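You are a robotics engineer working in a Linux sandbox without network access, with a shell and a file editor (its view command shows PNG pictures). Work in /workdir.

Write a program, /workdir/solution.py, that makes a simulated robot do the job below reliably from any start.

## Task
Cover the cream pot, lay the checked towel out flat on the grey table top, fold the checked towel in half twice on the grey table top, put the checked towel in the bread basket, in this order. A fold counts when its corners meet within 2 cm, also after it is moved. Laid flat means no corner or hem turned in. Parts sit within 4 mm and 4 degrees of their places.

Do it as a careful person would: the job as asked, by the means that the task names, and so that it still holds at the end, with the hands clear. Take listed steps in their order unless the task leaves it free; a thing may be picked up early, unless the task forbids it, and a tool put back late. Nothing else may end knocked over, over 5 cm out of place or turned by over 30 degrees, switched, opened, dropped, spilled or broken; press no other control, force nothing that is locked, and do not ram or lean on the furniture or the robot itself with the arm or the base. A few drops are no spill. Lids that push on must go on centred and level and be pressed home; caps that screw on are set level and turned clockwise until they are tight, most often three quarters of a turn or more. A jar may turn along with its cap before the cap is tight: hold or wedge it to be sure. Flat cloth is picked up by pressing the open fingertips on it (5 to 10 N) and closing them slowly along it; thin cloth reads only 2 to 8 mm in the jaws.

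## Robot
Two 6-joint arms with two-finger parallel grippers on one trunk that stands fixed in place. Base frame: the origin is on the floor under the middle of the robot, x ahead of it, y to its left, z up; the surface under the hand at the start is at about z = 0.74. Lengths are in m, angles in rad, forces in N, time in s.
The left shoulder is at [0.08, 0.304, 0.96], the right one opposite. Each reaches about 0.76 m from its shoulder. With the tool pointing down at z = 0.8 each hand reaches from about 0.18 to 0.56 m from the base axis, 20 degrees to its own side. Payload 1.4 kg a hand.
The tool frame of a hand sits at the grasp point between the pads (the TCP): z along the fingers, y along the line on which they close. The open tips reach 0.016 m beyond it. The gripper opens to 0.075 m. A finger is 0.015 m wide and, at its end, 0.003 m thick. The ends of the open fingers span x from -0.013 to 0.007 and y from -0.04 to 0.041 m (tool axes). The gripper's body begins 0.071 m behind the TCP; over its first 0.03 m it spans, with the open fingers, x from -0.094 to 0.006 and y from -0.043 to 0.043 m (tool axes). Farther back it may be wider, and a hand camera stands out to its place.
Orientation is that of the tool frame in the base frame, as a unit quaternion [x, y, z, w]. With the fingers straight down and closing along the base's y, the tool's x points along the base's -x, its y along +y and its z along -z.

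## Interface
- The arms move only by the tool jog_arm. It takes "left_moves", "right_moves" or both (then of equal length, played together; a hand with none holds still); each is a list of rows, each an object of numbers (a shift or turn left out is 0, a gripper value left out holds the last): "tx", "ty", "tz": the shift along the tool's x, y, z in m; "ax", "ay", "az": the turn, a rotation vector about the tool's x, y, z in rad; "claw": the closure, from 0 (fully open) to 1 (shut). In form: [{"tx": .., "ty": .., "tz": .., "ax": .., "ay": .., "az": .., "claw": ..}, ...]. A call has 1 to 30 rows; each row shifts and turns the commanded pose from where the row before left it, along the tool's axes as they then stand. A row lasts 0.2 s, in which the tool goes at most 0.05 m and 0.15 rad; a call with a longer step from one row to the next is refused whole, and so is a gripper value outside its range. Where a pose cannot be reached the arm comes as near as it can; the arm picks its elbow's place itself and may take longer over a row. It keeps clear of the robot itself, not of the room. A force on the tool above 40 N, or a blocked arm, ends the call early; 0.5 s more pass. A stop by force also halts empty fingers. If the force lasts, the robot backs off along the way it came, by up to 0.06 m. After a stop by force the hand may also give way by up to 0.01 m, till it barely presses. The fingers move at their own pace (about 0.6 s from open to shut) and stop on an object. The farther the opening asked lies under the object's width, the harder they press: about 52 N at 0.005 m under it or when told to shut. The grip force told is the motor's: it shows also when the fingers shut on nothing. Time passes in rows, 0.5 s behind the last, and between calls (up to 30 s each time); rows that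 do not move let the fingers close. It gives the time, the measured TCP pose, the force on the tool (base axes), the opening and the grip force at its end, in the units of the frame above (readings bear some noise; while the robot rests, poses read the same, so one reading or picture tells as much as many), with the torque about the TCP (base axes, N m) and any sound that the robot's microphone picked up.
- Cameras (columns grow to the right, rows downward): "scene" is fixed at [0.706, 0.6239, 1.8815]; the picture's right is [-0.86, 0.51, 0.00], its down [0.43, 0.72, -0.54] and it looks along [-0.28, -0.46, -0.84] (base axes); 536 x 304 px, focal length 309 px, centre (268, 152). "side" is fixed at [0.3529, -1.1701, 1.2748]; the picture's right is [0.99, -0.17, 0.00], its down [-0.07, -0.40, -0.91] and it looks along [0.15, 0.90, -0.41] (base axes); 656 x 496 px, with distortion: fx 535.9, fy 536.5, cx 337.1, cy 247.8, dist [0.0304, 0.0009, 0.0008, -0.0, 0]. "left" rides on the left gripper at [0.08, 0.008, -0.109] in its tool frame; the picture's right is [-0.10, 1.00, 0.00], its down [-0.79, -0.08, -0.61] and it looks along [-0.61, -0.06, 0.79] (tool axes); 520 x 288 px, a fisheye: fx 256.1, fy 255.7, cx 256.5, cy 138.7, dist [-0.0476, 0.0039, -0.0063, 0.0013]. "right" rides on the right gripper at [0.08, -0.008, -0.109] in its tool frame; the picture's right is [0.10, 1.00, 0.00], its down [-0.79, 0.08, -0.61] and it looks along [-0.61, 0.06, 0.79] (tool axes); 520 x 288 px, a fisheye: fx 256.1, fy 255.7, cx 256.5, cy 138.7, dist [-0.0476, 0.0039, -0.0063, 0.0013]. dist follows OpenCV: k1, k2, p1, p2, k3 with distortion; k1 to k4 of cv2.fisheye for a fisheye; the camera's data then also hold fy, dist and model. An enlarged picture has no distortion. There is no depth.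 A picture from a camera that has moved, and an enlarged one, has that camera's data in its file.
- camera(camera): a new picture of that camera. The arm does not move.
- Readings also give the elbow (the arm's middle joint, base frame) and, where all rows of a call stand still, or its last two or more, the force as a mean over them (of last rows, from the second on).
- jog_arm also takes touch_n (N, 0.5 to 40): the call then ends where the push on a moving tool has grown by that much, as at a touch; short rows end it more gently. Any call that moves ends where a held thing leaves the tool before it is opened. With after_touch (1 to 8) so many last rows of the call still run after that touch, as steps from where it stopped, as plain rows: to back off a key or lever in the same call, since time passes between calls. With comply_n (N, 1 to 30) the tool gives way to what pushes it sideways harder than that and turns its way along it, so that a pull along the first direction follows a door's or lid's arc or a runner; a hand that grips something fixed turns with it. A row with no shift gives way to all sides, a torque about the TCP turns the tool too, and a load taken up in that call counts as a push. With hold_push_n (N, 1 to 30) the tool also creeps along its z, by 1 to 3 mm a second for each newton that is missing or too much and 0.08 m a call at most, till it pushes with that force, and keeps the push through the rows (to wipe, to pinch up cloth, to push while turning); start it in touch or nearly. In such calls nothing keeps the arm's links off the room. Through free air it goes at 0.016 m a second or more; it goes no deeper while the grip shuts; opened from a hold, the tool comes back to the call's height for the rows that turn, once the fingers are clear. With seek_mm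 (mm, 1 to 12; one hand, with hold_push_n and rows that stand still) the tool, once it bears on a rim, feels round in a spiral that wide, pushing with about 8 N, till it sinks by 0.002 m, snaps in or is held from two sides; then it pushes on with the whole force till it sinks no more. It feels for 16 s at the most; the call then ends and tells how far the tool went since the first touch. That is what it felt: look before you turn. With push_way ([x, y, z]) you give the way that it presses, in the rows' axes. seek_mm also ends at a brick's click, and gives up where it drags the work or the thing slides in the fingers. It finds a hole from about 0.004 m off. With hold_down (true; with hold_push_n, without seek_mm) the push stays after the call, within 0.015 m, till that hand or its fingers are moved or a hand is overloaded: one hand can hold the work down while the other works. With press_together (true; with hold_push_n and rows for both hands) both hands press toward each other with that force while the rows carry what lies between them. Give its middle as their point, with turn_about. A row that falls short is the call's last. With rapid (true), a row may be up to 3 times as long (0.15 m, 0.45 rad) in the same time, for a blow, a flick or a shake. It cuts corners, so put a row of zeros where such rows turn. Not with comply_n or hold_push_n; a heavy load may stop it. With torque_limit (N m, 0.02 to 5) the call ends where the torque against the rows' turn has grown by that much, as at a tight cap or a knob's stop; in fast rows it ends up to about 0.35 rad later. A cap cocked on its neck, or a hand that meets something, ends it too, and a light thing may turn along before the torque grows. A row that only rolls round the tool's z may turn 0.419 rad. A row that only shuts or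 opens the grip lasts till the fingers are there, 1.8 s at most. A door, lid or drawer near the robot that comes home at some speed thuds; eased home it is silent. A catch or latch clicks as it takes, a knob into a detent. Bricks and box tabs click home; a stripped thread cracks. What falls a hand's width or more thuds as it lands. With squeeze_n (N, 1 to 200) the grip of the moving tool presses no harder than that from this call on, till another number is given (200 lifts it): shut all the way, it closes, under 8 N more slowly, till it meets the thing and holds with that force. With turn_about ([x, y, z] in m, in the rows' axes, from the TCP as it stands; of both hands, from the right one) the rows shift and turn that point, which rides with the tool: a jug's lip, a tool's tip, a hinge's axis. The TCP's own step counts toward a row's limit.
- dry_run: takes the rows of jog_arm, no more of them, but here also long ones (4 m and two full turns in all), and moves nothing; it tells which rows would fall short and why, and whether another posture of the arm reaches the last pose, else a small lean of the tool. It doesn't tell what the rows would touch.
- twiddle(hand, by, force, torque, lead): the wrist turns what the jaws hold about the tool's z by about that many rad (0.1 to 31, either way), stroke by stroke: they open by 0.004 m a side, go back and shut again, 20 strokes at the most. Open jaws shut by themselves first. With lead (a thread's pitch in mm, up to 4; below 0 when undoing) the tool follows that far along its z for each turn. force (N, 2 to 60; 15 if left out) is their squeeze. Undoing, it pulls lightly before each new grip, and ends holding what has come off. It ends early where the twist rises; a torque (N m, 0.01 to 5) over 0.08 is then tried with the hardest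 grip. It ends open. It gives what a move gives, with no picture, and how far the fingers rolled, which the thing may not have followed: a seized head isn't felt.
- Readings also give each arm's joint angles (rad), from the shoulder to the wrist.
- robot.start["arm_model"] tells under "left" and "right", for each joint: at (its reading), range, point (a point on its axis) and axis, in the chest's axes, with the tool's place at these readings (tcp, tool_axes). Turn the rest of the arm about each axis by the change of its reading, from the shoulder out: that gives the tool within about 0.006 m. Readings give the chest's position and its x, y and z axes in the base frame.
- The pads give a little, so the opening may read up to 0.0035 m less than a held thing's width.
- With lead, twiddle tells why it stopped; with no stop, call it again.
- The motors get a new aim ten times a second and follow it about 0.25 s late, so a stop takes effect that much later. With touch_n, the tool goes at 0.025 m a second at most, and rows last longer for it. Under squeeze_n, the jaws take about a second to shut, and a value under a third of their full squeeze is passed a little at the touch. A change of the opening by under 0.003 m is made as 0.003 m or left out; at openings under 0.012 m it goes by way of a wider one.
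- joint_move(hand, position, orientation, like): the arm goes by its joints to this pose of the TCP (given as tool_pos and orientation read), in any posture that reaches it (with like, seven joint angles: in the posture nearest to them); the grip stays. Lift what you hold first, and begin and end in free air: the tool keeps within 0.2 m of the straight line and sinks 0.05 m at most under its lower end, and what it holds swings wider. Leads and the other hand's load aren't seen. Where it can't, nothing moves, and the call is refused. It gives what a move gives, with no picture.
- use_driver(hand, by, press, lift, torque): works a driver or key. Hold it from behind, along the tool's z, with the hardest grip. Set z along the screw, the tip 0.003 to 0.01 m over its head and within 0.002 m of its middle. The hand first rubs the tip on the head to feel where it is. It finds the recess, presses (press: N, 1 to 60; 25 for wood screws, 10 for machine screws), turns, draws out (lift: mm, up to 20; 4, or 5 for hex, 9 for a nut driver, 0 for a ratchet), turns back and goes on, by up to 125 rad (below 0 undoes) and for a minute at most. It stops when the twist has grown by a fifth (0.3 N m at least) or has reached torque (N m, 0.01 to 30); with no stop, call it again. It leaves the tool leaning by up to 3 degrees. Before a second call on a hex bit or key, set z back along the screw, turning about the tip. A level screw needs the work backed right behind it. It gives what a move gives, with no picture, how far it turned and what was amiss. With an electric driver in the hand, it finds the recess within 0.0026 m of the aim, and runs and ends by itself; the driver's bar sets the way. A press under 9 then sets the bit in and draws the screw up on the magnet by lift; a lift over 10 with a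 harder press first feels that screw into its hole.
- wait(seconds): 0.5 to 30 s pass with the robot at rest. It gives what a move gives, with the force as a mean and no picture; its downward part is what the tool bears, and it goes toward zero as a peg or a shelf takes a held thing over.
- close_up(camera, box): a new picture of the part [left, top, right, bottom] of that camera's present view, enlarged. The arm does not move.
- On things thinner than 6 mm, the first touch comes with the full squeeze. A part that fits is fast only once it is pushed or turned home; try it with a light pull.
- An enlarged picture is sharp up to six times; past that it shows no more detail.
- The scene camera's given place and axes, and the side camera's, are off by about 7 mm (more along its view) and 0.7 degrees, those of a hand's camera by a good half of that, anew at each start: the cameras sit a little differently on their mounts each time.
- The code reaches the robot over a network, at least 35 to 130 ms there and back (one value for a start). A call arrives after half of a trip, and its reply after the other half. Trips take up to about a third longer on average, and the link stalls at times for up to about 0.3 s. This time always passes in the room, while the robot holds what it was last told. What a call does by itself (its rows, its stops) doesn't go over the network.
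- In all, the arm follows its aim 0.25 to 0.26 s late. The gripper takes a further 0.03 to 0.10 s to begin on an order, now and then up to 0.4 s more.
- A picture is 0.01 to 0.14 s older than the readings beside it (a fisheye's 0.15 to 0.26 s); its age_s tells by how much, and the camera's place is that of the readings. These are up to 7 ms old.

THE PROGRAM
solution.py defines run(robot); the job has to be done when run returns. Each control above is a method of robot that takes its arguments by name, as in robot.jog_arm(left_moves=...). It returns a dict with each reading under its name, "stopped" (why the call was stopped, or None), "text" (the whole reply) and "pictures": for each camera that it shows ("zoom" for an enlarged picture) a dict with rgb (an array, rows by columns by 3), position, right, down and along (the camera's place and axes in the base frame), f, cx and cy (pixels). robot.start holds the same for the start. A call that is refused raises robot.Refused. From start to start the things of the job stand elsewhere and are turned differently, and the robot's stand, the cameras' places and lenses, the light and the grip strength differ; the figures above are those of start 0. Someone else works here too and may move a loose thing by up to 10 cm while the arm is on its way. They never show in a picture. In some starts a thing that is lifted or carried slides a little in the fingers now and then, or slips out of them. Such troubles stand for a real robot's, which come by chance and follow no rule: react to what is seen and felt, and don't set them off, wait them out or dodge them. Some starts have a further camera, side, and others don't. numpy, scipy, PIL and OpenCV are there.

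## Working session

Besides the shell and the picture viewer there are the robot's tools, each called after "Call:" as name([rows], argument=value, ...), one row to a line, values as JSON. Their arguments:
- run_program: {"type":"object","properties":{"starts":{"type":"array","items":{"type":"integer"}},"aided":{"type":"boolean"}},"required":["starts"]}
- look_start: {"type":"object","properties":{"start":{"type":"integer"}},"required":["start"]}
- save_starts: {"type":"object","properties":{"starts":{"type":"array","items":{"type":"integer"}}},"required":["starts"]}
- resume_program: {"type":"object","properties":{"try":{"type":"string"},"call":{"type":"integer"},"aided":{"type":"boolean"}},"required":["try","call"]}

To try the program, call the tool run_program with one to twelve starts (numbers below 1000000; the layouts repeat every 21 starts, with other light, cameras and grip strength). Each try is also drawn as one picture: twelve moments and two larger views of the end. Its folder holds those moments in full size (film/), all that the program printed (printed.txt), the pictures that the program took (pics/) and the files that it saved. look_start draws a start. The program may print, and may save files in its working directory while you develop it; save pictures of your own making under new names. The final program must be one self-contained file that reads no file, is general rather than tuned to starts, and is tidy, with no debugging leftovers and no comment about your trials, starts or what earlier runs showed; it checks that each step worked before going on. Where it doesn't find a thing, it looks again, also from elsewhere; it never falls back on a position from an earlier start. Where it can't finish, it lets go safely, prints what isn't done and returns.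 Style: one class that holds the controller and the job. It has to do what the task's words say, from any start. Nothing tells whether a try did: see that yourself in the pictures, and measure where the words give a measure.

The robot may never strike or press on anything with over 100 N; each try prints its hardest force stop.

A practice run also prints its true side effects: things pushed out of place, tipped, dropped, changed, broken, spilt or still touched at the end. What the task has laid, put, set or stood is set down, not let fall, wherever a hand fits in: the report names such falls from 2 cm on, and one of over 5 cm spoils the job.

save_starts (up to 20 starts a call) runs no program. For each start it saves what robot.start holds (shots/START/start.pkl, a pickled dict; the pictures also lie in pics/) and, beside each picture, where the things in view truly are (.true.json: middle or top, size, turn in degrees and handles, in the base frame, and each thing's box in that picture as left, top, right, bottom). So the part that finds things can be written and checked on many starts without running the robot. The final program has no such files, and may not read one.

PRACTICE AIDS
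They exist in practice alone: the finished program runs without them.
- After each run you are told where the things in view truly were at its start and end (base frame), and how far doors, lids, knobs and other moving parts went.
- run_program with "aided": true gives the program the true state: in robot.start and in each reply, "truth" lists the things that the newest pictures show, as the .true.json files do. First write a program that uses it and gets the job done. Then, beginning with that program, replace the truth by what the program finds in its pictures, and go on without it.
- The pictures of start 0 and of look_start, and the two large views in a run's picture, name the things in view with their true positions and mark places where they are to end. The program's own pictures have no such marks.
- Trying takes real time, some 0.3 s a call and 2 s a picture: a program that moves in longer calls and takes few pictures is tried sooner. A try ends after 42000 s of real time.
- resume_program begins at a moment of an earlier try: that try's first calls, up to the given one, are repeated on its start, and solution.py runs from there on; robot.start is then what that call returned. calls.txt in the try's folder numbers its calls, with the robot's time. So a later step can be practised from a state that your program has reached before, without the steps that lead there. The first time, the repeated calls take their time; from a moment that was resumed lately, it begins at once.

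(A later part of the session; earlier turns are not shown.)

```bash
cd /workdir && cat src/00_head.py src/10_motion.py
```

```text
"""Cover the cream pot, lay the towel out flat, fold it twice and put it in the bread basket.

A place of a hand is six numbers: x, y, z of its fingertips, the heading (the way its camera
faces, seen from above) and the lean of the fingers toward that heading and to the left of it.
"""
import itertools
from types import SimpleNamespace

import cv2
import numpy as np
from scipy import ndimage
from scipy.optimize import least_squares
from scipy.spatial.transform import Rotation

HANDS = ("left", "right")
OTHER = {"left": "right", "right": "left"}
SIDE = {"left": 1.0, "right": -1.0}
UP = np.array([0.0, 0.0, 1.0])

# The robot.
SHOULDER = {"left": np.array([0.06, 0.3, 0.96]), "right": np.array([0.06, -0.3, 0.96])}
SHOULDER_OUT, UPPER_ARM, FOREARM, FOREARM_BEND, WRIST = 0.02, 0.264, 0.2522, 0.2402, 0.074
WRIST_TO_TCP = np.array([0.044, 0.0, 0.1663])
JOINT_LOW = np.array([-2.4, -1.4, 0.78, -1.42, -1.4, -1.95])
JOINT_HIGH = np.array([2.4, 1.95, 2.95, 1.42, 1.4, 1.95])
POINTING_DOWN = np.diag([-1.0, 1.0, -1.0])
FULL_OPENING = 0.075
FINGERTIP = np.array([0.003, 0.0, 0.016])
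BULGES = np.array([[0.085, 0.0, -0.16], [0.085, 0.0, -0.11], [0.0, 0.06, -0.055], [0.0, -0.06, -0.055], [-0.044, 0.0, -0.24]])
UNDERSIDE = np.array([[x, y, z] for x, z in ((-0.094, -0.071), (-0.06, -0.065), (-0.03, -0.025), (0.0, -0.071), (0.1, -0.11))
                      for y in (-0.04, 0.0, 0.04)])
TRUNK_FRONT, TRUNK_TOP = 0.18, 0.93
WIDE_BOX = [90, 0, 430, 200]
FINGER_PEAKS = np.array([[0.0055, -0.0397, 0.016], [0.0055, 0.0397, 0.016]])

# The things.
TABLE_Z = 0.74
TOWEL_LONG, TOWEL_SHORT = 0.47, 0.33
INSET, RIDGE = 0.021, 0.033
BASKET_HALF, BASKET_TOP = np.array([0.1525, 0.1175]), 0.785
TABLE_HALF, BOARD_HALF = np.array([0.345, 0.595]), np.array([0.047, 0.095])
SIGNS = np.array([[1, 1], [1, -1], [-1, -1], [-1, 1]])

# The pot and its lid: rings of (radius, height) from where the two meet. A pose is x, y, z and two tilts.
POT = ((0.0365, -0.05), (0.037, -0.002), (0.036, 0.0))
LID = ((0.029, -0.007), (0.037, 0.0005), (0.0368, 0.0025), (0.011, 0.027), (0.0085, 0.03))
LID_ON_POT = POT[:1] + LID[1:]
LID_IN_HAND = ((0.011, 0.03), (0.0305, -0.007), *LID[1:3])
POT_RIM, KNOB = 0.803, 0.023

# The map of the table: a grid of points in the base frame.
CELL = 0.002
GRID = np.stack(np.meshgrid(np.arange(0, 1, CELL), np.arange(-1, 1, CELL), indexing="ij"), -1)


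def turn(vector):
    """Rotation matrix of a rotation vector."""
    return cv2.Rodrigues(np.asarray(vector, float))[0]


def turn_between(first, second):
    """Rotation vector, in the axes of the first orientation, that leads to the second."""
    return Rotation.from_matrix(first.T @ second).as_rotvec()


def norm(vectors):
    return np.linalg.norm(vectors, axis=-1)


def unit(vectors):
    return vectors / (norm(vectors)[..., None] + 1e-12)


def bearing(vector):
    return np.arctan2(vector[1], vector[0])


def way(angle):
    return np.array([np.cos(angle), np.sin(angle)])


def wrap(angle):
    return (angle + np.pi) % (2 * np.pi) - np.pi


def at_height(points, z):
    points = np.asarray(points, float)[..., :2]
    return np.concatenate([points, np.full(points.shape[:-1] + (1,), z)], -1)


def across(vector):
    return np.array([-vector[1], vector[0]])


def place_at(point, height, heading, lean=0.0, cant=0.0):
    """The place at some height over a point of the table."""
    return np.r_[point[:2], TABLE_Z + height, heading, lean, cant]


def shifted(place, step=(0, 0), rise=0.0):
    return place + np.r_[step, rise, 0, 0, 0]


def axes_at(place):
    return turn(place[3] * UP) @ turn([place[5], -place[4], 0]) @ POINTING_DOWN


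def round_body(shape, pose):
    """Points on the rings of a round thing."""
    ring = way(np.linspace(0, 2 * np.pi, 48, endpoint=False)).T
    return pose[:3] + np.array([at_height(radius * ring, z) for radius, z in shape]) @ turn([*pose[3:], 0]).T


def silhouette(view, points):
    """The pixels of a view that a convex thing with these points covers."""
    pixels = project(view, points).reshape(-1, 2).clip(-3000, 3000).astype(np.int32)
    return cv2.fillConvexPoly(np.zeros(view["rgb"].shape[:2], np.uint8), cv2.convexHull(pixels), 1) > 0


def disc(radius):
    """A round window on the map."""
    return cv2.getStructuringElement(cv2.MORPH_ELLIPSE, (2 * round(radius / CELL) + 1,) * 2)


def on_map(values, points):
    return ndimage.map_coordinates(values, np.moveaxis((points - GRID[0, 0]) / CELL, -1, 0), order=0)


def tool_pose(hand, joints):
    """Forward kinematics: position and axes of the tool."""
    swing, shoulder, elbow, pitch, sideways, roll = joints
    slopes = np.array([shoulder, shoulder + elbow - FOREARM_BEND, shoulder + elbow + pitch])
    links = np.array([UPPER_ARM, FOREARM, WRIST])
    plane = turn(swing * UP)
    axes = plane @ turn([0, slopes[2], 0]) @ turn([-sideways, 0, 0]) @ turn(roll * UP)
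    wrist = plane @ [SHOULDER_OUT + links @ np.sin(slopes), 0, links @ np.cos(slopes)]
    return SHOULDER[hand] + wrist + axes @ WRIST_TO_TCP, axes


def joint_angles(hand, position, axes):
    """Inverse kinematics; beyond its reach the arm comes out straight."""
    wrist = position - axes @ WRIST_TO_TCP - SHOULDER[hand]
    swing = bearing(wrist)
    local = turn(-swing * UP) @ axes
    slope = np.arctan2(local[0, 2], local[2, 2]) % (2 * np.pi)
    unrolled = np.array([np.cos(slope), 0, -np.sin(slope)]) @ local
    out = np.hypot(*wrist[:2]) - SHOULDER_OUT - WRIST * np.sin(slope)
    high = wrist[2] - WRIST * np.cos(slope)
    bend = np.arccos(np.clip((out**2 + high**2 - UPPER_ARM**2 - FOREARM**2) / (2 * UPPER_ARM * FOREARM), -1, 1))
    shoulder = np.arctan2(out, high) - np.arctan2(FOREARM * np.sin(bend), UPPER_ARM + FOREARM * np.cos(bend))
    elbow = bend + FOREARM_BEND
    return np.array([swing, shoulder, elbow, slope - shoulder - elbow,
                     np.arcsin(np.clip(local[1, 2], -1, 1)), -bearing(unrolled)])


def project(view, points):
    """Pixels at which points of the room appear in a view; points behind it land far outside."""
    x, y, z = np.moveaxis((np.asarray(points, float) - view["position"]) @ view["axes"], -1, 0)
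    if view.get("model") == "fisheye":
        radius = np.hypot(x, y) + 1e-9
        angle = np.minimum(np.arctan2(radius, z), 1.4)
        scale = angle * np.polyval([*view["dist"][::-1], 1], angle**2) / radius
    else:
        scale = 1 / np.maximum(z, 1e-3)
    return np.stack([view["cx"] + view["f"] * x * scale, view["cy"] + view.get("fy", view["f"]) * y * scale], -1) - 0.5


def sight_lines(view, pixels):
    """Unit directions, in the camera's axes, in which pixels look."""
    flat = (np.asarray(pixels, float) + 0.5 - [view["cx"], view["cy"]]) / [view["f"], view.get("fy", view["f"])]
    radius = norm(flat)[..., None]
    angle = np.arctan(radius)
    if view.get("model") == "fisheye":
        for _ in range(8):
            angle = radius / np.polyval([*view["dist"][::-1], 1], angle**2)
    return np.concatenate([unit(flat) * np.sin(angle), np.cos(angle)], -1)


class TowelJob:
    """The controller of both arms and the job that it does with them."""

    def __init__(self, robot):
        self.robot = robot
        self.state = robot.start
        self.joint_error = {hand: np.zeros(6) for hand in HANDS}
        self.base_error = {hand: np.zeros(3) for hand in HANDS}
        self.aimed = {hand: self.reading(hand) for hand in HANDS}
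        self.place = {hand: np.r_[position + axes @ FINGERTIP, bearing(-axes[:, 0]), 0, 0]
                      for hand, (position, axes) in self.aimed.items()}
        self.table_middle, self.table_turn, self.centre = None, 0.0, 0.0
        self.pot = self.lid = self.basket = self.basket_edge = self.board_edge = None
        self.told_mount, self.mount, self.backward, self.likeness = {}, {}, {}, {}
        for hand, (position, axes) in self.aimed.items():
            picture = robot.start["pictures"][hand]
            self.told_mount[hand] = self.mount[hand] = (
                (picture["position"] - position) @ axes,
                axes.T @ np.c_[picture["right"], picture["down"], picture["along"]])

    def reading(self, hand):
        return (np.array(self.state[hand + "_tool_pos"]),
                Rotation.from_quat(self.state[hand + "_orientation"]).as_matrix())

    def opening(self, hand):
        return self.state[hand + "_grip_width"]

    def corrected(self, hand, position, axes, sign=1):
        """The true pose for a reading of the tool or, with sign -1, the reading for a true pose."""
        shift = self.base_error[hand]
        joints = joint_angles(hand, position - shift * (sign < 0), axes)
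        moved, axes = tool_pose(hand, joints + sign * self.joint_error[hand])
        return position + moved - tool_pose(hand, joints)[0] + sign * shift, axes

    def pose(self, hand):
        return self.corrected(hand, *self.reading(hand))

    def fingertips(self, hand):
        position, axes = self.pose(hand)
        return position + axes @ FINGERTIP

    def in_reach(self, hand, point, axes):
        """Whether the fingertips can be at a point with the joints in range and the hand clear of things."""
        position = point - axes @ FINGERTIP - self.base_error[hand]
        joints = joint_angles(hand, position, axes) - self.joint_error[hand]
        bulges = position + BULGES @ axes.T
        underside = np.maximum(point, [-9, -9, TABLE_Z]) + (UNDERSIDE - FINGERTIP) @ axes.T
        return bool((joints > JOINT_LOW).all() and (joints < JOINT_HIGH).all()
                    and (bulges[:, 0] + np.maximum(bulges[:, 2] - TRUNK_TOP, 0) > TRUNK_FRONT).all()
                    and (underside[:, 2] > self.skyline(underside)).all())

    def skyline(self, points):
        """How high the covered pot and the basket's rim stand at some points, with a margin."""
        heights = np.zeros(len(points))
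        if self.pot is not None and self.covered():
            heights = np.interp(norm(points[:, :2] - self.pot[:2]), [0.025, 0.05, 0.07], [0.845, 0.822, 0.7])
        if self.basket is not None:
            heights = np.maximum(heights, (abs(self.off_basket(points)) < 0.02) * (BASKET_TOP + 0.005))
        return heights

    def off_basket(self, points):
        """How far points lie outside the basket's rim, seen from above."""
        along = way(self.basket[2])
        return (abs((points[..., :2] - self.basket[:2]) @ np.c_[along, across(along)]) - BASKET_HALF).max(-1)

    def orientation(self, hand, place, slack=2.0):
        """The tool's axes at a place, tilted by up to slack outward or toward the trunk as the reach needs."""
        axes = axes_at(place)
        outward = np.r_[way(bearing(place[:2] - SHOULDER[hand][:2]) - np.pi / 2), 0]
        for extra in np.arange(0, slack + 0.01, 0.025):
            for tilted in (turn(outward * extra) @ axes, turn([0, min(extra, 0.8), 0]) @ axes):
                if self.in_reach(hand, place[:3], tilted):
                    return tilted
        return None

    def tilt_needed(self, hand, place):
        axes = self.orientation(hand, place)
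        return np.inf if axes is None else np.arccos(np.clip(-axes[2, 2], -1, 1))

    def command(self, hand, place):
        """The reading of the tool that puts the hand at a place or, too near the trunk, a little ahead of it."""
        for ahead in np.arange(6) * 0.01:
            axes = self.orientation(hand, shifted(place, (ahead, 0)))
            if axes is not None:
                return self.corrected(hand, place[:3] + [ahead, 0, 0] - axes @ FINGERTIP, axes, -1)
        raise RuntimeError(f"the {hand} hand cannot reach {place[:3].round(2)}")

    def move(self, routes, pace=0.048, claw=None, rest=0, **options):
        """Take one or both hands, in step, along lists of places."""
        routes = {hand: np.vstack([self.place[hand], route]) for hand, route in routes.items()}
        legs = np.diff(list(routes.values()), axis=1)
        counts = np.maximum(norm(legs[..., :3]) / pace, norm(legs[..., 3:]) / 0.135).max(0).astype(int) + 1
        marks = np.concatenate([leg + np.arange(1, count + 1) / count for leg, count in enumerate(counts)])
        paths = {}
        for hand, route in routes.items():
            places = np.array([np.interp(marks, range(len(route)), column) for column in route.T]).T
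            paths[hand] = [self.command(hand, place) for place in places]
            paths[hand] += paths[hand][-1:] * rest
        for hand, route in routes.items():
            self.place[hand] = route[-1].copy()
        self.follow(paths, claw, **options)

    def follow(self, paths, claw=None, **options):
        """Send poses, in terms of the readings, as rows; claw is one closure or one for each pose."""
        count = len(next(iter(paths.values())))
        claws = [None] * count if claw is None else np.broadcast_to(claw, count)
        rows = {hand: [] for hand in paths}
        for index in range(count):
            steps = {hand: (path[index][0] - self.aimed[hand][0], turn_between(self.aimed[hand][1], path[index][1]))
                     for hand, path in paths.items()}
            parts = int(max(max(norm(shift) / 0.0498, norm(spin) / 0.148) for shift, spin in steps.values())) + 1
            for hand, (shift, spin) in steps.items():
                for part in range(parts):
                    step = np.r_[shift @ self.aimed[hand][1] @ turn(spin * part / parts), spin] / parts
                    row = dict(zip(("tx", "ty", "tz", "ax", "ay", "az"), step.round(6).tolist()))
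                    rows[hand].append(row if claws[index] is None else {**row, "claw": float(claws[index])})
                self.aimed[hand] = paths[hand][index]
        for first in range(0, len(rows[hand]), 30):
            self.state = self.robot.jog_arm(**{hand + "_moves": rows[hand][first:first + 30] for hand in rows}, **options)
            if self.state["stopped"] or "out of reach" in self.state["text"]:
                for hand in paths:
                    self.take_stock(hand)
                raise RuntimeError(f"a move fell short ({self.state['stopped'] or 'out of reach'})")
        for hand in paths:
            if self.place[hand][2] > TABLE_Z:
                self.track(hand)

    def take_stock(self, hand):
        """Start anew from where a hand has come to rest."""
        axes = self.pose(hand)[1]
        outward = bearing(self.fingertips(hand)[:2] - SHOULDER[hand][:2])
        heading = outward + wrap(bearing(axes[:, 1]) - np.pi / 2 - outward)
        self.aimed[hand] = self.reading(hand)
        self.place[hand] = np.r_[self.fingertips(hand), heading, np.arctan2(axes[:2, 2] @ way(heading), -axes[2, 2]), 0]

    def track(self, hand):
        """Draw the believed command toward the reading: sag and pressing set the two apart unseen."""
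        position, axes = self.reading(hand)
        shift, spin = self.aimed[hand][0] - position, turn_between(axes, self.aimed[hand][1])
        self.aimed[hand] = (position + np.clip(0.8 * shift, -0.005, 0.005), axes @ turn(np.clip(0.8 * spin, -0.02, 0.02)))

    def settle(self, hands, within=0.002, tries=3):
        """Make up for the joints' friction till the hands are at their places."""
        for _ in range(tries):
            paths = {}
            for hand in hands:
                wanted, (position, axes) = self.command(hand, self.place[hand]), self.reading(hand)
                if norm(wanted[0] - position) > within:
                    paths[hand] = [(self.aimed[hand][0] + wanted[0] - position,
                                    wanted[1] @ axes.T @ self.aimed[hand][1])] * 2
            if not paths:
                return
            self.follow(paths)

    def lower(self, steps, **options):
        """Take hands down by a step each in short rows, keeping what settling has made up."""
        shares = np.linspace(0, 1, int(max(map(norm, steps.values())) / 0.012) + 2)[1:]
        paths = {}
        for hand, step in steps.items():
            position, axes = self.aimed[hand]
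            self.place[hand][:3] += step
            paths[hand] = [(position + share * step, axes) for share in shares]
        self.follow(paths, **options)

    def lift(self, hands, height, **options):
        self.move({hand: [shifted(self.place[hand], rise=height)] for hand in hands}, **options)

    def grip(self, hands, width, **options):
        self.follow({hand: [self.aimed[hand]] for hand in hands}, 1 - width / FULL_OPENING, **options)

    def spot(self, ahead, aside):
        """A point on the table, measured from its middle away from the robot and to the left."""
        return self.table_middle + ahead * way(self.table_turn) + aside * across(way(self.table_turn))

    def on_table(self, points):
        """The reverse of spot."""
        return (points[..., :2] - self.table_middle) @ np.c_[way(self.table_turn), across(way(self.table_turn))]

    def station(self, hand, ahead, aside, height, heading=None, lean=0.0):
        """A place over the table; with no heading the hand faces away from its shoulder."""
        point = self.spot(ahead, aside)
        heading = bearing(point - SHOULDER[hand][:2]) if heading is None else self.table_turn + heading
        return place_at(point, height, heading, lean)

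    def park(self, hand):
        """Take an empty hand up and out of the other's way."""
        aside = place_at([0.3, 0.42 * SIDE[hand]], 0.28, 0.3 * SIDE[hand], 0.2)
        if norm(self.place[hand] - aside) > 0.001:
            self.move({hand: [self.raised(hand), aside]}, claw=0)

    def raised(self, hand):
        """The place over a hand at which it is clear of everything on the table."""
        return shifted(self.place[hand], rise=max(TABLE_Z + 0.13 - self.place[hand][2], 0))
```

```bash
cd /workdir && cat src/40_towel.py
```

```text
    # ------------------------------------------------------------------ handling cloth

    def grasp_place(self, hand, point, along, leeway=1.2):
        """The place on the table whose jaws close most nearly across a direction, with little lean; None if out of reach."""
        outward = bearing(point - SHOULDER[hand][:2])
        choices = []
        for offset, flip, lean in itertools.product(np.arange(-12, 13) * 0.1, (0, np.pi), np.arange(-12, 19) * 0.05):
            roll = wrap(bearing(along) + flip + offset - outward)
            cost = 2 * abs(offset) + 0.7 * abs(lean) + 0.1 * abs(roll) + max(abs(roll) - 1.6, 0)
            if abs(offset) <= leeway and abs(roll) < JOINT_HIGH[5] + 0.3:
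                choices.append((cost, outward + roll, lean))
        for _, heading, lean in sorted(choices):
            if all(self.orientation(hand, place_at(point, height, heading, lean), 0) is not None for height in (-0.035, 0.04)):
                return place_at(point, 0, heading, lean)
        return None

    def pinch(self, places, width=FULL_OPENING, draw=(0, 0), press=7, rise=0.05):
        """Press the open fingertips on the table at their places, shut them and lift. Tells whether they caught cloth.

        While the jaws shut, the hand may be drawn along their line, so that one finger stays and the other sweeps.
        """
        if any(place is None for place in places.values()):
            raise RuntimeError("the towel lies out of reach")
        closure = 1 - width / FULL_OPENING
        self.move({hand: [self.raised(hand), shifted(place, rise=0.11), shifted(place, rise=0.02)] for hand, place in places.items()}, claw=closure)
        self.settle(places, 0.0025, 2)
        # The soft arm slides outward as it presses, so it aims a little toward its shoulder.
        self.lower({hand: np.r_[0.005 * unit(SHOULDER[hand][:2] - place[:2]), -0.023 - press / 1000] for hand, place in places.items()})
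        shares = np.r_[0, 0, np.linspace(0.2, 1, 5), 1] if np.any(draw) else np.array([0, 0, 1, 1])
        paths = {hand: [(self.aimed[hand][0] + share * np.r_[draw, 0], self.aimed[hand][1]) for share in shares[1:]] for hand in places}
        claws = closure + (1 - closure) * (shares[:-1] if np.any(draw) else np.array([0, 0, 1]))
        down = np.mean([-UP @ self.aimed[hand][1] for hand in places], 0)
        self.follow(paths, claws, hold_push_n=press, push_way=unit(down).tolist())
        for hand in places:
            self.place[hand][:2] += draw
        try:
            self.move({hand: [shifted(place, draw, rise)] for hand, place in places.items()}, pace=0.02)
        except RuntimeError:
            return False
        self.note("pinched", {hand: round(self.opening(hand), 4) for hand in places})
        return all(map(self.holds, places))

    def holds(self, hand):
        return 0.0011 < self.opening(hand) < 0.025

    def check_hold(self, hands):
        if not all(map(self.holds, hands)):
            raise RuntimeError("the towel has slipped from the jaws")

    def take_corner(self, hand, corner):
        """Look at a corner from close by and pinch it."""
        for inset in (INSET, 0.024, 0.03):
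            place = self.grasp_place(hand, corner.tip + inset * corner.inward, corner.inward)
            if place is None:
                break
            self.move({hand: [self.raised(hand), shifted(place, rise=0.13)]}, claw=0, rest=2)
            found = [seen for seen in self.towel_in([self.look(hand, WIDE_BOX)]).corners if norm(seen.tip - corner.tip) < 0.05]
            corner = min(found, key=lambda seen: norm(seen.tip - corner.tip), default=corner)
            self.note("corner", hand, corner.tip, round(corner.likeness, 2))
            if self.pinch({hand: self.grasp_place(hand, corner.tip + inset * corner.inward, corner.inward)}, 2 * inset + 0.01):
                self.backward[hand], self.likeness[hand] = corner.inward @ way(self.place[hand][3]) < 0, corner.likeness
                return
        raise RuntimeError("the jaws do not catch the corner")

    def take_hem(self, hem):
        """Pinch both corners of a hem, the first giving slack for the second."""
        first = max(HANDS, key=lambda hand: norm(hem.corners[hand].tip - SHOULDER[hand][:2]))
        second = OTHER[first]
        self.take_corner(first, hem.corners[first])
        self.move({first: [shifted(self.place[first], 0.025 * unit(hem.corners[second].tip - hem.corners[first].tip), -0.02)]})
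        self.take_corner(second, hem.corners[second])
        self.check_hold(HANDS)

    def let_go(self, hands, gap=0.045):
        """Open the jaws and draw the fingers back off the cloth."""
        self.settle(hands, 0.004, 1)
        self.note("setting", *hands)
        self.grip(hands, gap)
        backs = {hand: -0.045 * self.orientation(hand, self.place[hand])[:, 2] for hand in hands}
        self.move({hand: [shifted(self.place[hand], back[:2], back[2] + rise) for rise in (0, 0.06)] for hand, back in backs.items()}, pace=0.025)

    def recover(self):
        """After a setback: set down on the table what the hands hold, and take them clear."""
        holding = [hand for hand in HANDS if self.holds(hand)]
        for hand in HANDS:
            if hand not in holding:
                self.park(hand)
        for hand in holding:
            ahead, aside = np.clip(self.on_table(self.place[hand]), [-0.2, self.centre - 0.2], [-0.14, self.centre + 0.2])
            self.move({hand: [self.raised(hand), self.station(hand, ahead, aside, 0.03)]})
            self.let_go([hand], 0.06)
            self.park(hand)

    # ------------------------------------------------------------------ laying the towel out flat

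    def span_places(self, ahead, centre, height, apart, trailing=0.0):
        """Places of both hands with the towel between them; its corners point inward, or by an angle toward the robot."""
        places = {}
        for hand in HANDS:
            place = self.station(hand, ahead, centre + apart / 2 * SIDE[hand], height)
            heading = self.table_turn + SIDE[hand] * (np.pi * self.backward[hand] - np.pi / 2 - trailing)
            place[3] += np.clip(heading - place[3], -1.6, 1.6)
            places[hand] = place
        return places

    def stretch(self):
        """Hang the towel between the hands and draw them apart till it is taut. Returns how far apart they are."""
        def distance():
            return norm(self.fingertips("left") - self.fingertips("right"))

        def carry(places, **options):
            self.move({hand: [place] for hand, place in places.items()}, **options)

        centre = min(self.centre, self.on_table(np.array([0.4, 0.1]))[1])
        apart = max(distance() - 0.02, 0.26)
        ends = self.span_places(-0.13, centre, 0.38, apart)
        middle = (self.place["left"][:2] + self.place["right"][:2] + ends["left"][:2] + ends["right"][:2]) / 4
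        line = unit(unit(self.place["left"][:2] - self.place["right"][:2]) + across(way(self.table_turn)))
        self.move({hand: [place_at(middle + apart / 2 * SIDE[hand] * line, 0.24, (self.place[hand][3] + ends[hand][3]) / 2), ends[hand]]
                   for hand in HANDS}, pace=0.04)
        for attempt in range(5):
            before = distance()
            try:
                carry(self.span_places(-0.13, centre, 0.38, 0.6), pace=0.012, touch_n=9)
                break
            except RuntimeError:
                self.check_hold(HANDS)
            pull = (np.array(self.state["right_force"]) - self.state["left_force"])[:2] @ across(way(self.table_turn))
            self.note("stretched", round(distance(), 3), round(pull, 1))
            if pull > 4.5 or attempt and distance() < before + 0.008:
                break
        return distance()

    def lay(self, centre, apart, trailing, course):
        """Carry the towel, hanging between both hands, through (ahead, height) pairs."""
        steps = [self.span_places(ahead, centre, height, apart, trailing * min(index, 2) / 2) for index, (ahead, height) in enumerate(course)]
        self.move({hand: [steps[0][hand]] for hand in HANDS}, pace=0.035, rest=3)
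        self.check_hold(HANDS)
        self.note("hanging")
        self.move({hand: [step[hand] for step in steps[1:]] for hand in HANDS}, pace=0.028, rest=1)
        self.check_hold(HANDS)

    def draw_out(self, towel, hand):
        """Pinch the heap, draw it out along the table, and take its tail with the other hand."""
        other = OTHER[hand]
        self.park(other)
        for aside in (0.1, -0.1, 0):
            self.regard(hand, at_height(towel.points.mean(0), TABLE_Z), 0.2)
            towel = self.towel_in([self.look(hand, WIDE_BOX)])
            depth = ndimage.distance_transform_edt(towel.mask)[towel.mask] * CELL
            points = towel.points[depth > min(0.045, 0.8 * depth.max())]
            point = points[norm(points - towel.points.mean(0) - [0, aside * SIDE[hand]]).argmin()]
            if self.pinch({hand: self.grasp_place(hand, point, point - SHOULDER[hand][:2])}):
                break
        self.check_hold([hand])
        self.backward[hand], self.likeness[hand] = False, -1
        tail = np.clip(self.on_table(np.array([0.4, -0.16 * SIDE[hand]]))[1], self.basket_edge + 0.06, 0.54)
        head = np.clip(tail + 0.5 * SIDE[hand], self.basket_edge + 0.06, 0.55)
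        self.move({hand: [shifted(self.place[hand], rise=0.3), self.station(hand, -0.16, tail, 0.5)]}, rest=2)
        self.move({hand: [self.station(hand, -0.17, head - 0.08 * SIDE[hand], 0.14), self.station(hand, -0.17, head, 0.1)]}, pace=0.04)
        self.check_hold([hand])
        towel = self.overlook([other], tail + 0.17 * SIDE[hand])
        self.note("shot", "tail")
        tip = towel.points[(self.on_table(towel.points)[:, 1] * SIDE[other]).argmax()]
        inward = unit(towel.points[norm(towel.points - tip) < 0.04].mean(0) - tip)
        self.take_corner(other, SimpleNamespace(tip=tip, inward=inward, likeness=0))

    def walk(self, anchor, apart):
        """Trail the towel toward the robot, let go with one hand and take with it a corner next to the one still held."""
        free = anchor if self.likeness[anchor] < 0.4 else OTHER[anchor]
        centre = self.on_table(np.array([0.4, 0.0]))[1] + SIDE[anchor] * (0.07 - apart / 2)
        centre = np.clip(centre, self.basket_edge + 0.05 + apart / 2, 0.565 - apart / 2)
        length = np.interp(apart, [0.32, 0.42, 0.52], [0.45, 0.35, 0.29])
        start = 0.04 if centre + apart / 2 < 0.22 or self.table_middle[0] < 0.5 else -0.02
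        start, end = min(start, self.on_table(np.array([0.57, 0]))[0]), max(-0.3, self.on_table(np.array([0.24, 0]))[0])
        self.lay(centre, apart - 0.015, -0.4, [(start, length + 0.03), (start - 0.1, length - 0.04), (end, max(length - 0.26, 0.05)), (end + 0.01, 0.045)])
        self.let_go([free])
        towel = self.overlook([free], centre + SIDE[free] * (apart / 2 - 0.3))
        self.note("shot", "walk", free)
        held, choices = self.fingertips(OTHER[free])[:2], []
        for corner in towel.corners:
            span, angle = norm(held - corner.tip), bearing(held - corner.tip) - bearing(corner.inward)
            if span > 0.15 and self.on_table(corner.tip)[0] > end + 0.07:
                choices.append((corner.likeness - 0.4 * np.cos(4 * angle) + 1.5 * min(span, 0.45), corner))
        self.note("choices", [(round(score, 2), corner.tip, round(corner.likeness, 2)) for score, corner in choices])
        for _, corner in sorted(choices, key=lambda choice: -choice[0]):
            if self.grasp_place(free, corner.tip + INSET * corner.inward, corner.inward, 0.8) is not None:
                if norm(held - corner.tip) < 0.3:
                    self.move({OTHER[free]: [shifted(self.place[OTHER[free]], [0.01, -0.1 * SIDE[free]], 0.03)]})
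                return self.take_corner(free, corner)
        raise RuntimeError("no corner of the towel shows")

    def open_up(self, towel):
        """From a heap to both corners of a long hem. Returns how far apart the hands hold them."""
        anchor = "left" if self.table_middle[1] < -0.3 else "right"
        self.draw_out(towel, OTHER[anchor])
        for _ in range(6):
            apart = self.stretch()
            if abs(apart - TOWEL_LONG + 0.035) < 0.035 and min(self.likeness.values()) > 0.3:
                break
            self.walk(anchor, apart)
        else:
            apart = self.stretch()
        return apart

    def long_hems(self, towel):
        """Pairs of corners between which a long hem lies on top, the likeliest first."""
        hems = []
        for pair in itertools.combinations(towel.corners, 2):
            left, right = sorted(pair, key=lambda corner: -self.on_table(corner.tip)[1])
            length, along = norm(left.tip - right.tip), unit(left.tip - right.tip)
            inward = across(along) * np.sign(across(along) @ (left.inward + right.inward))
            strip = np.linspace(left.tip - 0.04 * along, right.tip + 0.04 * along, 30) + 0.025 * inward
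            aligned = (on_map(towel.weave * towel.mask, strip) * np.exp(-4j * bearing(along))).real.mean()
            score = aligned - 4 * abs(length - TOWEL_LONG) + 0.15 * (left.likeness + right.likeness)
            if TOWEL_LONG - 0.11 < length < TOWEL_LONG + 0.025 and abs(along @ way(self.table_turn)) < 0.85:
                hems.append(SimpleNamespace(score=score, corners={"left": left, "right": right}, far=inward @ way(self.table_turn) < 0))
        return sorted(hems, key=lambda hem: -hem.score)

    def spread(self, apart, away):
        """Lay the towel out from the long hem that is held, away from the robot or toward it."""
        apart -= 0.008
        if away:
            start = max(self.on_table(np.array([0.2, 0.0]))[0], -0.385)
            end = self.board_edge - 0.036
            drop = 0.27 if start < -0.37 else 0.32
            self.lay(self.centre, apart, 0.75, [(start + 0.08, 0.36), (start + 0.035, 0.345), (start, drop), (start + 0.08, drop - 0.035), (end - 0.047, 0.07), (end, 0.03)])
        else:
            end = max(self.on_table(np.array([0.18, 0.0]))[0], self.board_edge - 0.321)
            self.lay(self.centre, apart, -0.75, [(0.0, 0.36), (0.0, 0.325), (-0.09, 0.285), (end + 0.05, 0.07), (end, 0.03)])
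        self.let_go(HANDS)

    def is_flat(self, towel):
        box, gaps = self.rectangle_of(towel)
        sides = np.sort(norm(box[1:3] - box[:2]))
        self.note("flat?", round(towel.area, 3), sides, gaps, self.on_table(box)[:, 0])
        return towel.area > 0.96 and gaps.max() < 0.02 and (abs(sides - [TOWEL_SHORT, TOWEL_LONG]) < 0.022).all()
```

```bash
cd /workdir && cat src/20_camera.py src/30_sight.py
```

```text
    # ------------------------------------------------------------------ cameras and their calibration

    def view_of(self, camera, picture):
        """A picture with its camera's pose, corrected if the camera rides on a hand."""
        view = dict(picture, camera=camera, axes=np.c_[picture["right"], picture["down"], picture["along"]])
        if camera in HANDS:
            offset, tilt = self.told_mount[camera]
            axes = Rotation.from_matrix(view["axes"] @ tilt.T).as_matrix()
            view.update(reading=(view["position"] - axes @ offset, axes), opening=self.opening(camera))
            self.locate(view)
        return view

    def locate(self, view):
        position, axes = view["tool"] = self.corrected(view["camera"], *view["reading"])
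        offset, tilt = self.mount[view["camera"]]
        view.update(position=position + axes @ offset, axes=axes @ tilt)

    def look(self, camera, box=None):
        if box is None:
            return self.view_of(camera, self.robot.camera(camera=camera)["pictures"][camera])
        return self.view_of(camera, self.robot.close_up(camera=camera, box=box)["pictures"]["zoom"])

    def look_at(self, hand, point, radius):
        """A hand's enlarged picture of what lies within a radius of a point."""
        view = dict(self.robot.start["pictures"][hand], camera=hand, reading=self.reading(hand))
        self.locate(view)
        size = np.array(view["rgb"].shape[1::-1])
        middle, half = np.clip(project(view, point[:3]), 0, size), radius * view["f"] / norm(point[:3] - view["position"])
        return self.look(hand, np.clip([middle - half, middle + half], 0, size).astype(int).ravel().tolist())

    def regard(self, hand, point, distance, swing=0.0):
        """Point the fingers at something from a distance, so that the camera sees it clear of them."""
        for lean in np.arange(0, 1, 0.05):
            place = np.r_[point[:3], bearing(point[:2] - SHOULDER[hand][:2]) + swing, lean, 0]
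            place[:3] -= distance * axes_at(place)[:, 2]
            if self.orientation(hand, place, 0.1) is not None:
                break
        self.move({hand: [self.raised(hand), place]}, claw=0, rest=2)

    @staticmethod
    def gripper_in(views):
        """What stays dark in all of a hand's views: its own gripper and the rim of the lens."""
        light = np.percentile([view["rgb"].max(2) for view in views], 80, axis=0)
        return light < 0.62 * np.median(light[:90, 130:390])

    @staticmethod
    def finger_peaks(gripper):
        """The two pixels at which the open fingers end."""
        labels = ndimage.label(gripper)[0]
        rows, columns = np.nonzero(labels[:200, 120:400] == np.bincount(labels[gripper]).argmax())
        peaks = []
        for half in (columns < 140, columns >= 140):
            top = half & (rows <= rows[half].min() + 1)
            peaks.append([120 + columns[top].mean(), rows[half].min() - 0.5])
        return np.array(peaks)

    @staticmethod
    def matches(views, grippers):
        """Rows of two views' numbers and their sight lines to one and the same feature."""
        sift = cv2.SIFT_create(900, contrastThreshold=0.015)
        features = []
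        for view in views:
            grey = cv2.resize(cv2.cvtColor(view["rgb"], cv2.COLOR_RGB2GRAY), None, fx=2, fy=2, interpolation=cv2.INTER_CUBIC)
            free = ~ndimage.binary_dilation(grippers[view["camera"]], iterations=5)
            points, marks = sift.detectAndCompute(grey, cv2.resize(free.astype(np.uint8), None, fx=2, fy=2))
            pixels = (np.array([point.pt for point in points]) - 0.75) / 2
            features.append((sight_lines(view, pixels), np.sqrt(marks / marks.sum(1, keepdims=True))))
        rows = []
        for first, second in itertools.combinations(range(len(views)), 2):
            (lines, marks), (other_lines, other_marks) = features[first], features[second]
            unlike = 1 - marks @ other_marks.T
            best, two = unlike.argmin(1), np.partition(unlike, 1, axis=1)
            sure = np.flatnonzero((two[:, 0] < 0.52 * two[:, 1]) & (unlike.argmin(0)[best] == np.arange(len(best))))
            if len(sure) >= 8:
                rows += [np.r_[first, second, lines[k], other_lines[best[k]]] for k in sure[::len(sure) // 60 + 1]]
        return np.array(rows).reshape(-1, 8)

    def calibrate(self, views):
        """Fit the joints' zero errors and the cameras' mounts so that sight lines to a feature meet.

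        Returns the number of features that agree in the end.
        """
        own = {hand: [view for view in views if view["camera"] == hand] for hand in HANDS}
        grippers = {hand: self.gripper_in(own[hand]) for hand in HANDS}
        peaks = {hand: self.finger_peaks(grippers[hand]) for hand in HANDS}
        pairs = self.matches(views, grippers)
        first, second = pairs[:, :2].astype(int).T
        spread = np.r_[0.005, 0.01, 0.01, 0.05, 0.05, 0.05, [0.02] * 3, [0.003] * 3, [0.005] * 3]

        def misses(guess):
            for hand, errors in zip(HANDS, guess.reshape(2, -1) * spread):
                self.joint_error[hand], self.base_error[hand] = errors[:6], errors[6:9]
                self.mount[hand] = self.told_mount[hand][0] + errors[9:12], self.told_mount[hand][1] @ turn(errors[12:])
            for view in views:
                self.locate(view)
            places, axes = (np.array([view[key] for view in views]) for key in ("position", "axes"))
            one = np.einsum("nij,nj->ni", axes[first], pairs[:, 2:5])
            two = np.einsum("nij,nj->ni", axes[second], pairs[:, 5:8])
            base = unit(places[second] - places[first])
            across = np.cross(base, one)
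            return (across * two).sum(1) / np.hypot(norm(across), norm(np.cross(base, two))) * views[0]["f"]

        def cost(guess, scale):
            miss = misses(guess)
            terms = [0.6 * np.sign(miss) * np.sqrt(np.log1p((miss / scale)**2)), guess]
            for hand in HANDS:
                view = own[hand][0]
                seen = project(view, view["tool"][0] + FINGER_PEAKS @ view["tool"][1].T) - peaks[hand]
                drift = np.mean([view["tool"][0] - view["reading"][0] for view in own[hand]], 0)
                terms += [3 * np.tanh(seen.ravel() / 6) * 2, drift / 0.002]
            return np.concatenate(terms)

        guess = np.zeros(2 * len(spread))
        for scale in (8, 2, 0.6):
            guess = least_squares(cost, guess, args=(scale,), max_nfev=7).x
        return int((abs(misses(guess)) < 1).sum())

    def survey(self):
        """Look over the table from several postures with both hands, calibrate on these views and find the things."""
        views = []
        for rise in (0, 0.04, 0.08):
            for x, y, z, heading, lean in ((0.33, 0.3, 1.03, 1.2, 0), (0.3, 0.3, 1.06, -0.2, 0.25), (0.43, 0.17, 1.07, -0.5, 0.6),
                                           (0.43, 0.14, 0.93, 0.1, 0.3), (0.41, 0.33, 0.93, -0.7, 0.3), (0.29, 0.22, 0.94, -0.3, 0.35),
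                                           (0.33, 0.22, 0.99, 0.1, 0), (0.35, 0.24, 1.02, -1.4, 0)):
                self.move({hand: [[x, (y + rise) * SIDE[hand], z + rise / 2, heading * SIDE[hand], lean, 0]] for hand in HANDS}, claw=0, rest=2)
                views += [self.look(hand) for hand in HANDS]
            agreeing = self.calibrate(views[-32:])
            self.note("calibrated", agreeing)
            shown = views[-16:] + [self.look("scene")]
            self.pot, self.lid = self.blue_things(views[-16:])
            if agreeing > 150 and self.find_table(shown) and self.find_basket(shown) and self.lid is not None:
                self.find_board(shown)
                self.centre = np.clip(self.on_table(np.array([0.4, 0.0]))[1], 0.26, 0.345)
                return
        raise RuntimeError("the table, the basket or the pot is not to be seen")

    # ------------------------------------------------------------------ seeing the towel

    def hidden(self, view, for_cloth=False):
        """The pixels of a hand's view that show its own gripper or, when looking for cloth, the pot."""
        height, width = view["rgb"].shape[:2]
        if view["camera"] not in HANDS:
            return np.zeros((height, width), np.uint8)
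        position, axes = view["tool"]
        lines = sight_lines(view, np.stack(np.meshgrid(np.arange(width), np.arange(height)), -1)) @ view["axes"].T @ axes
        lens = (view["position"] - position) @ axes
        hits = lens + lines * (FINGERTIP[2] - lens[2]) / np.maximum(lines[..., 2:], 0.01)
        back, aside = 0.01 - hits[..., 0], abs(hits[..., 1]) - view["opening"] / 2
        mask = ((back > 0) & (aside > -0.004 - 0.1 * back) & (aside < 0.007 + 0.8 * back) | (back > 0.09)).astype(np.uint8)
        if for_cloth and (self.pot[:3] - view["position"]) @ view["axes"][:, 2] > 0.06:
            mask |= silhouette(view, round_body(((0.046, -0.06), (0.046, 0.01), (0.02, 0.04)), self.pot))
        return mask

    def from_above(self, views):
        """A map of the table's log colours, less those of its bare top, and where they were seen."""
        points = at_height(GRID, TABLE_Z)
        inside = (abs(self.on_table(GRID)) < TABLE_HALF + 0.03).all(-1)
        colours, nearest = np.zeros(points.shape, np.float32), np.full(inside.shape, 0.8)
        for view in views:
            pixels = project(view, points).astype(np.float32)
            logs = np.log(cv2.GaussianBlur(view["rgb"].astype(np.float32), (0, 0), 1.2) + 6)
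            logs = cv2.remap(logs, pixels, None, cv2.INTER_LINEAR, borderMode=cv2.BORDER_REPLICATE)
            seen = inside & (cv2.remap(1 - self.hidden(view, True), pixels, None, cv2.INTER_NEAREST) > 0)
            seen &= logs.max(-1) > np.median(logs[seen]) - 0.9
            blue = logs[..., 2] - logs[..., 0]
            change = cv2.blur(abs(blue - cv2.blur(blue, (15, 15))), (9, 9))
            bare = seen & (change <= np.percentile(change[seen], 15))
            distance = norm(points - view["position"])
            better = seen & (distance < nearest)
            colours[better], nearest[better] = logs[better] - np.median(logs[bare], axis=0), distance[better]
        return colours, nearest < 0.8

    def towel_in(self, views):
        """The towel's outline on the map, with its area, its corners and the lie of its checks."""
        colours, seen = self.from_above(views)
        tint, blue = colours @ [0.75, -2, 1.25], colours @ [-1, 0, 1]
        stripes = cv2.morphologyEx(((tint > 0.05) & (blue > 0.02)).astype(np.uint8), cv2.MORPH_OPEN, disc(0.002))
        white = (blue < -0.04) & (blue > -0.3) & (colours[..., 0] > -0.1) & (cv2.dilate(stripes, disc(0.016)) > 0)
        white &= (abs(self.on_table(GRID)) < TABLE_HALF - 0.004).all(-1)
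        mask = cv2.morphologyEx(stripes, cv2.MORPH_CLOSE, disc(0.014)) | white
        mask = cv2.morphologyEx(cv2.morphologyEx(mask, cv2.MORPH_CLOSE, disc(0.004)), cv2.MORPH_OPEN, disc(0.002))
        labels = ndimage.label(ndimage.binary_fill_holes(mask))[0]
        votes = np.bincount(labels[(blue > 0.3) & (labels > 0)], minlength=1)
        if votes.max() < 40:
            raise RuntimeError("the towel is not in view")
        mask = labels == votes.argmax()
        along, both, aside = (ndimage.gaussian_filter(np.clip(tint, -0.1, 0.3), 2.5, order) for order in ((2, 0), (1, 1), (0, 2)))
        bend = (along - aside + 2j * both) * mask
        weave = ndimage.gaussian_filter(bend**2, 6) / (ndimage.gaussian_filter(abs(bend)**2, 6) + 1e-7)
        towel = SimpleNamespace(mask=mask, seen=seen, colours=colours, weave=weave, points=GRID[mask],
                                area=mask.sum() * CELL**2 / (TOWEL_LONG * TOWEL_SHORT))
        towel.corners = self.corners_of(towel)
        return towel

    def corners_of(self, towel):
        """The points of an outline, each with its tip, the way into the cloth and how like a hemmed corner it is."""
        window = disc(0.03).astype(np.float32)
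        share = cv2.filter2D((towel.mask | ~towel.seen).astype(np.float32), -1, window / window.sum())
        share = np.where(towel.mask & ~ndimage.binary_erosion(towel.mask), share, 1)
        corners = []
        for index in np.argwhere((share < 0.39) & (share == ndimage.minimum_filter(share, 21))):
            tip = GRID[tuple(index)]
            inward = unit(towel.points[norm(towel.points - tip) < 0.04].mean(0) - tip)
            weave = on_map(towel.weave, tip + np.outer([0.025, 0.04, 0.055], inward)).mean()
            likeness = -(weave * np.exp(-4j * bearing(inward))).real - 10 * max(abs(share[tuple(index)] - 0.26) - 0.02, 0)
            free = self.off_basket(tip) > 0.025 and (abs(self.on_table(tip + 0.02 * inward)) < TABLE_HALF).all()
            if free and all(norm(corner.tip - tip) > 0.02 for corner in corners):
                corners.append(SimpleNamespace(tip=tip, inward=inward, likeness=likeness))
        return corners

    def overlook(self, hands=HANDS, aside=None):
        """Look across the working part of the table, each hand from its own side."""
        aside = self.centre if aside is None else aside
        limit = self.on_table(np.array([0.4, 0.48]))[1]
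        places = {hand: self.station(hand, -0.19, min(aside + 0.22 * SIDE[hand], limit), 0.3, -1.4 * SIDE[hand]) for hand in hands}
        self.move({hand: [self.raised(hand), places[hand]] for hand in hands}, claw=0, rest=2)
        return self.towel_in([self.look(hand, WIDE_BOX) for hand in hands])

    @staticmethod
    def rectangle_of(towel):
        """The corners of the rectangle round the towel, and how far the cloth stays off each."""
        box = cv2.boxPoints(cv2.minAreaRect(towel.points.astype(np.float32))).astype(float)
        return box, np.array([norm(towel.points - corner).min() for corner in box])
```

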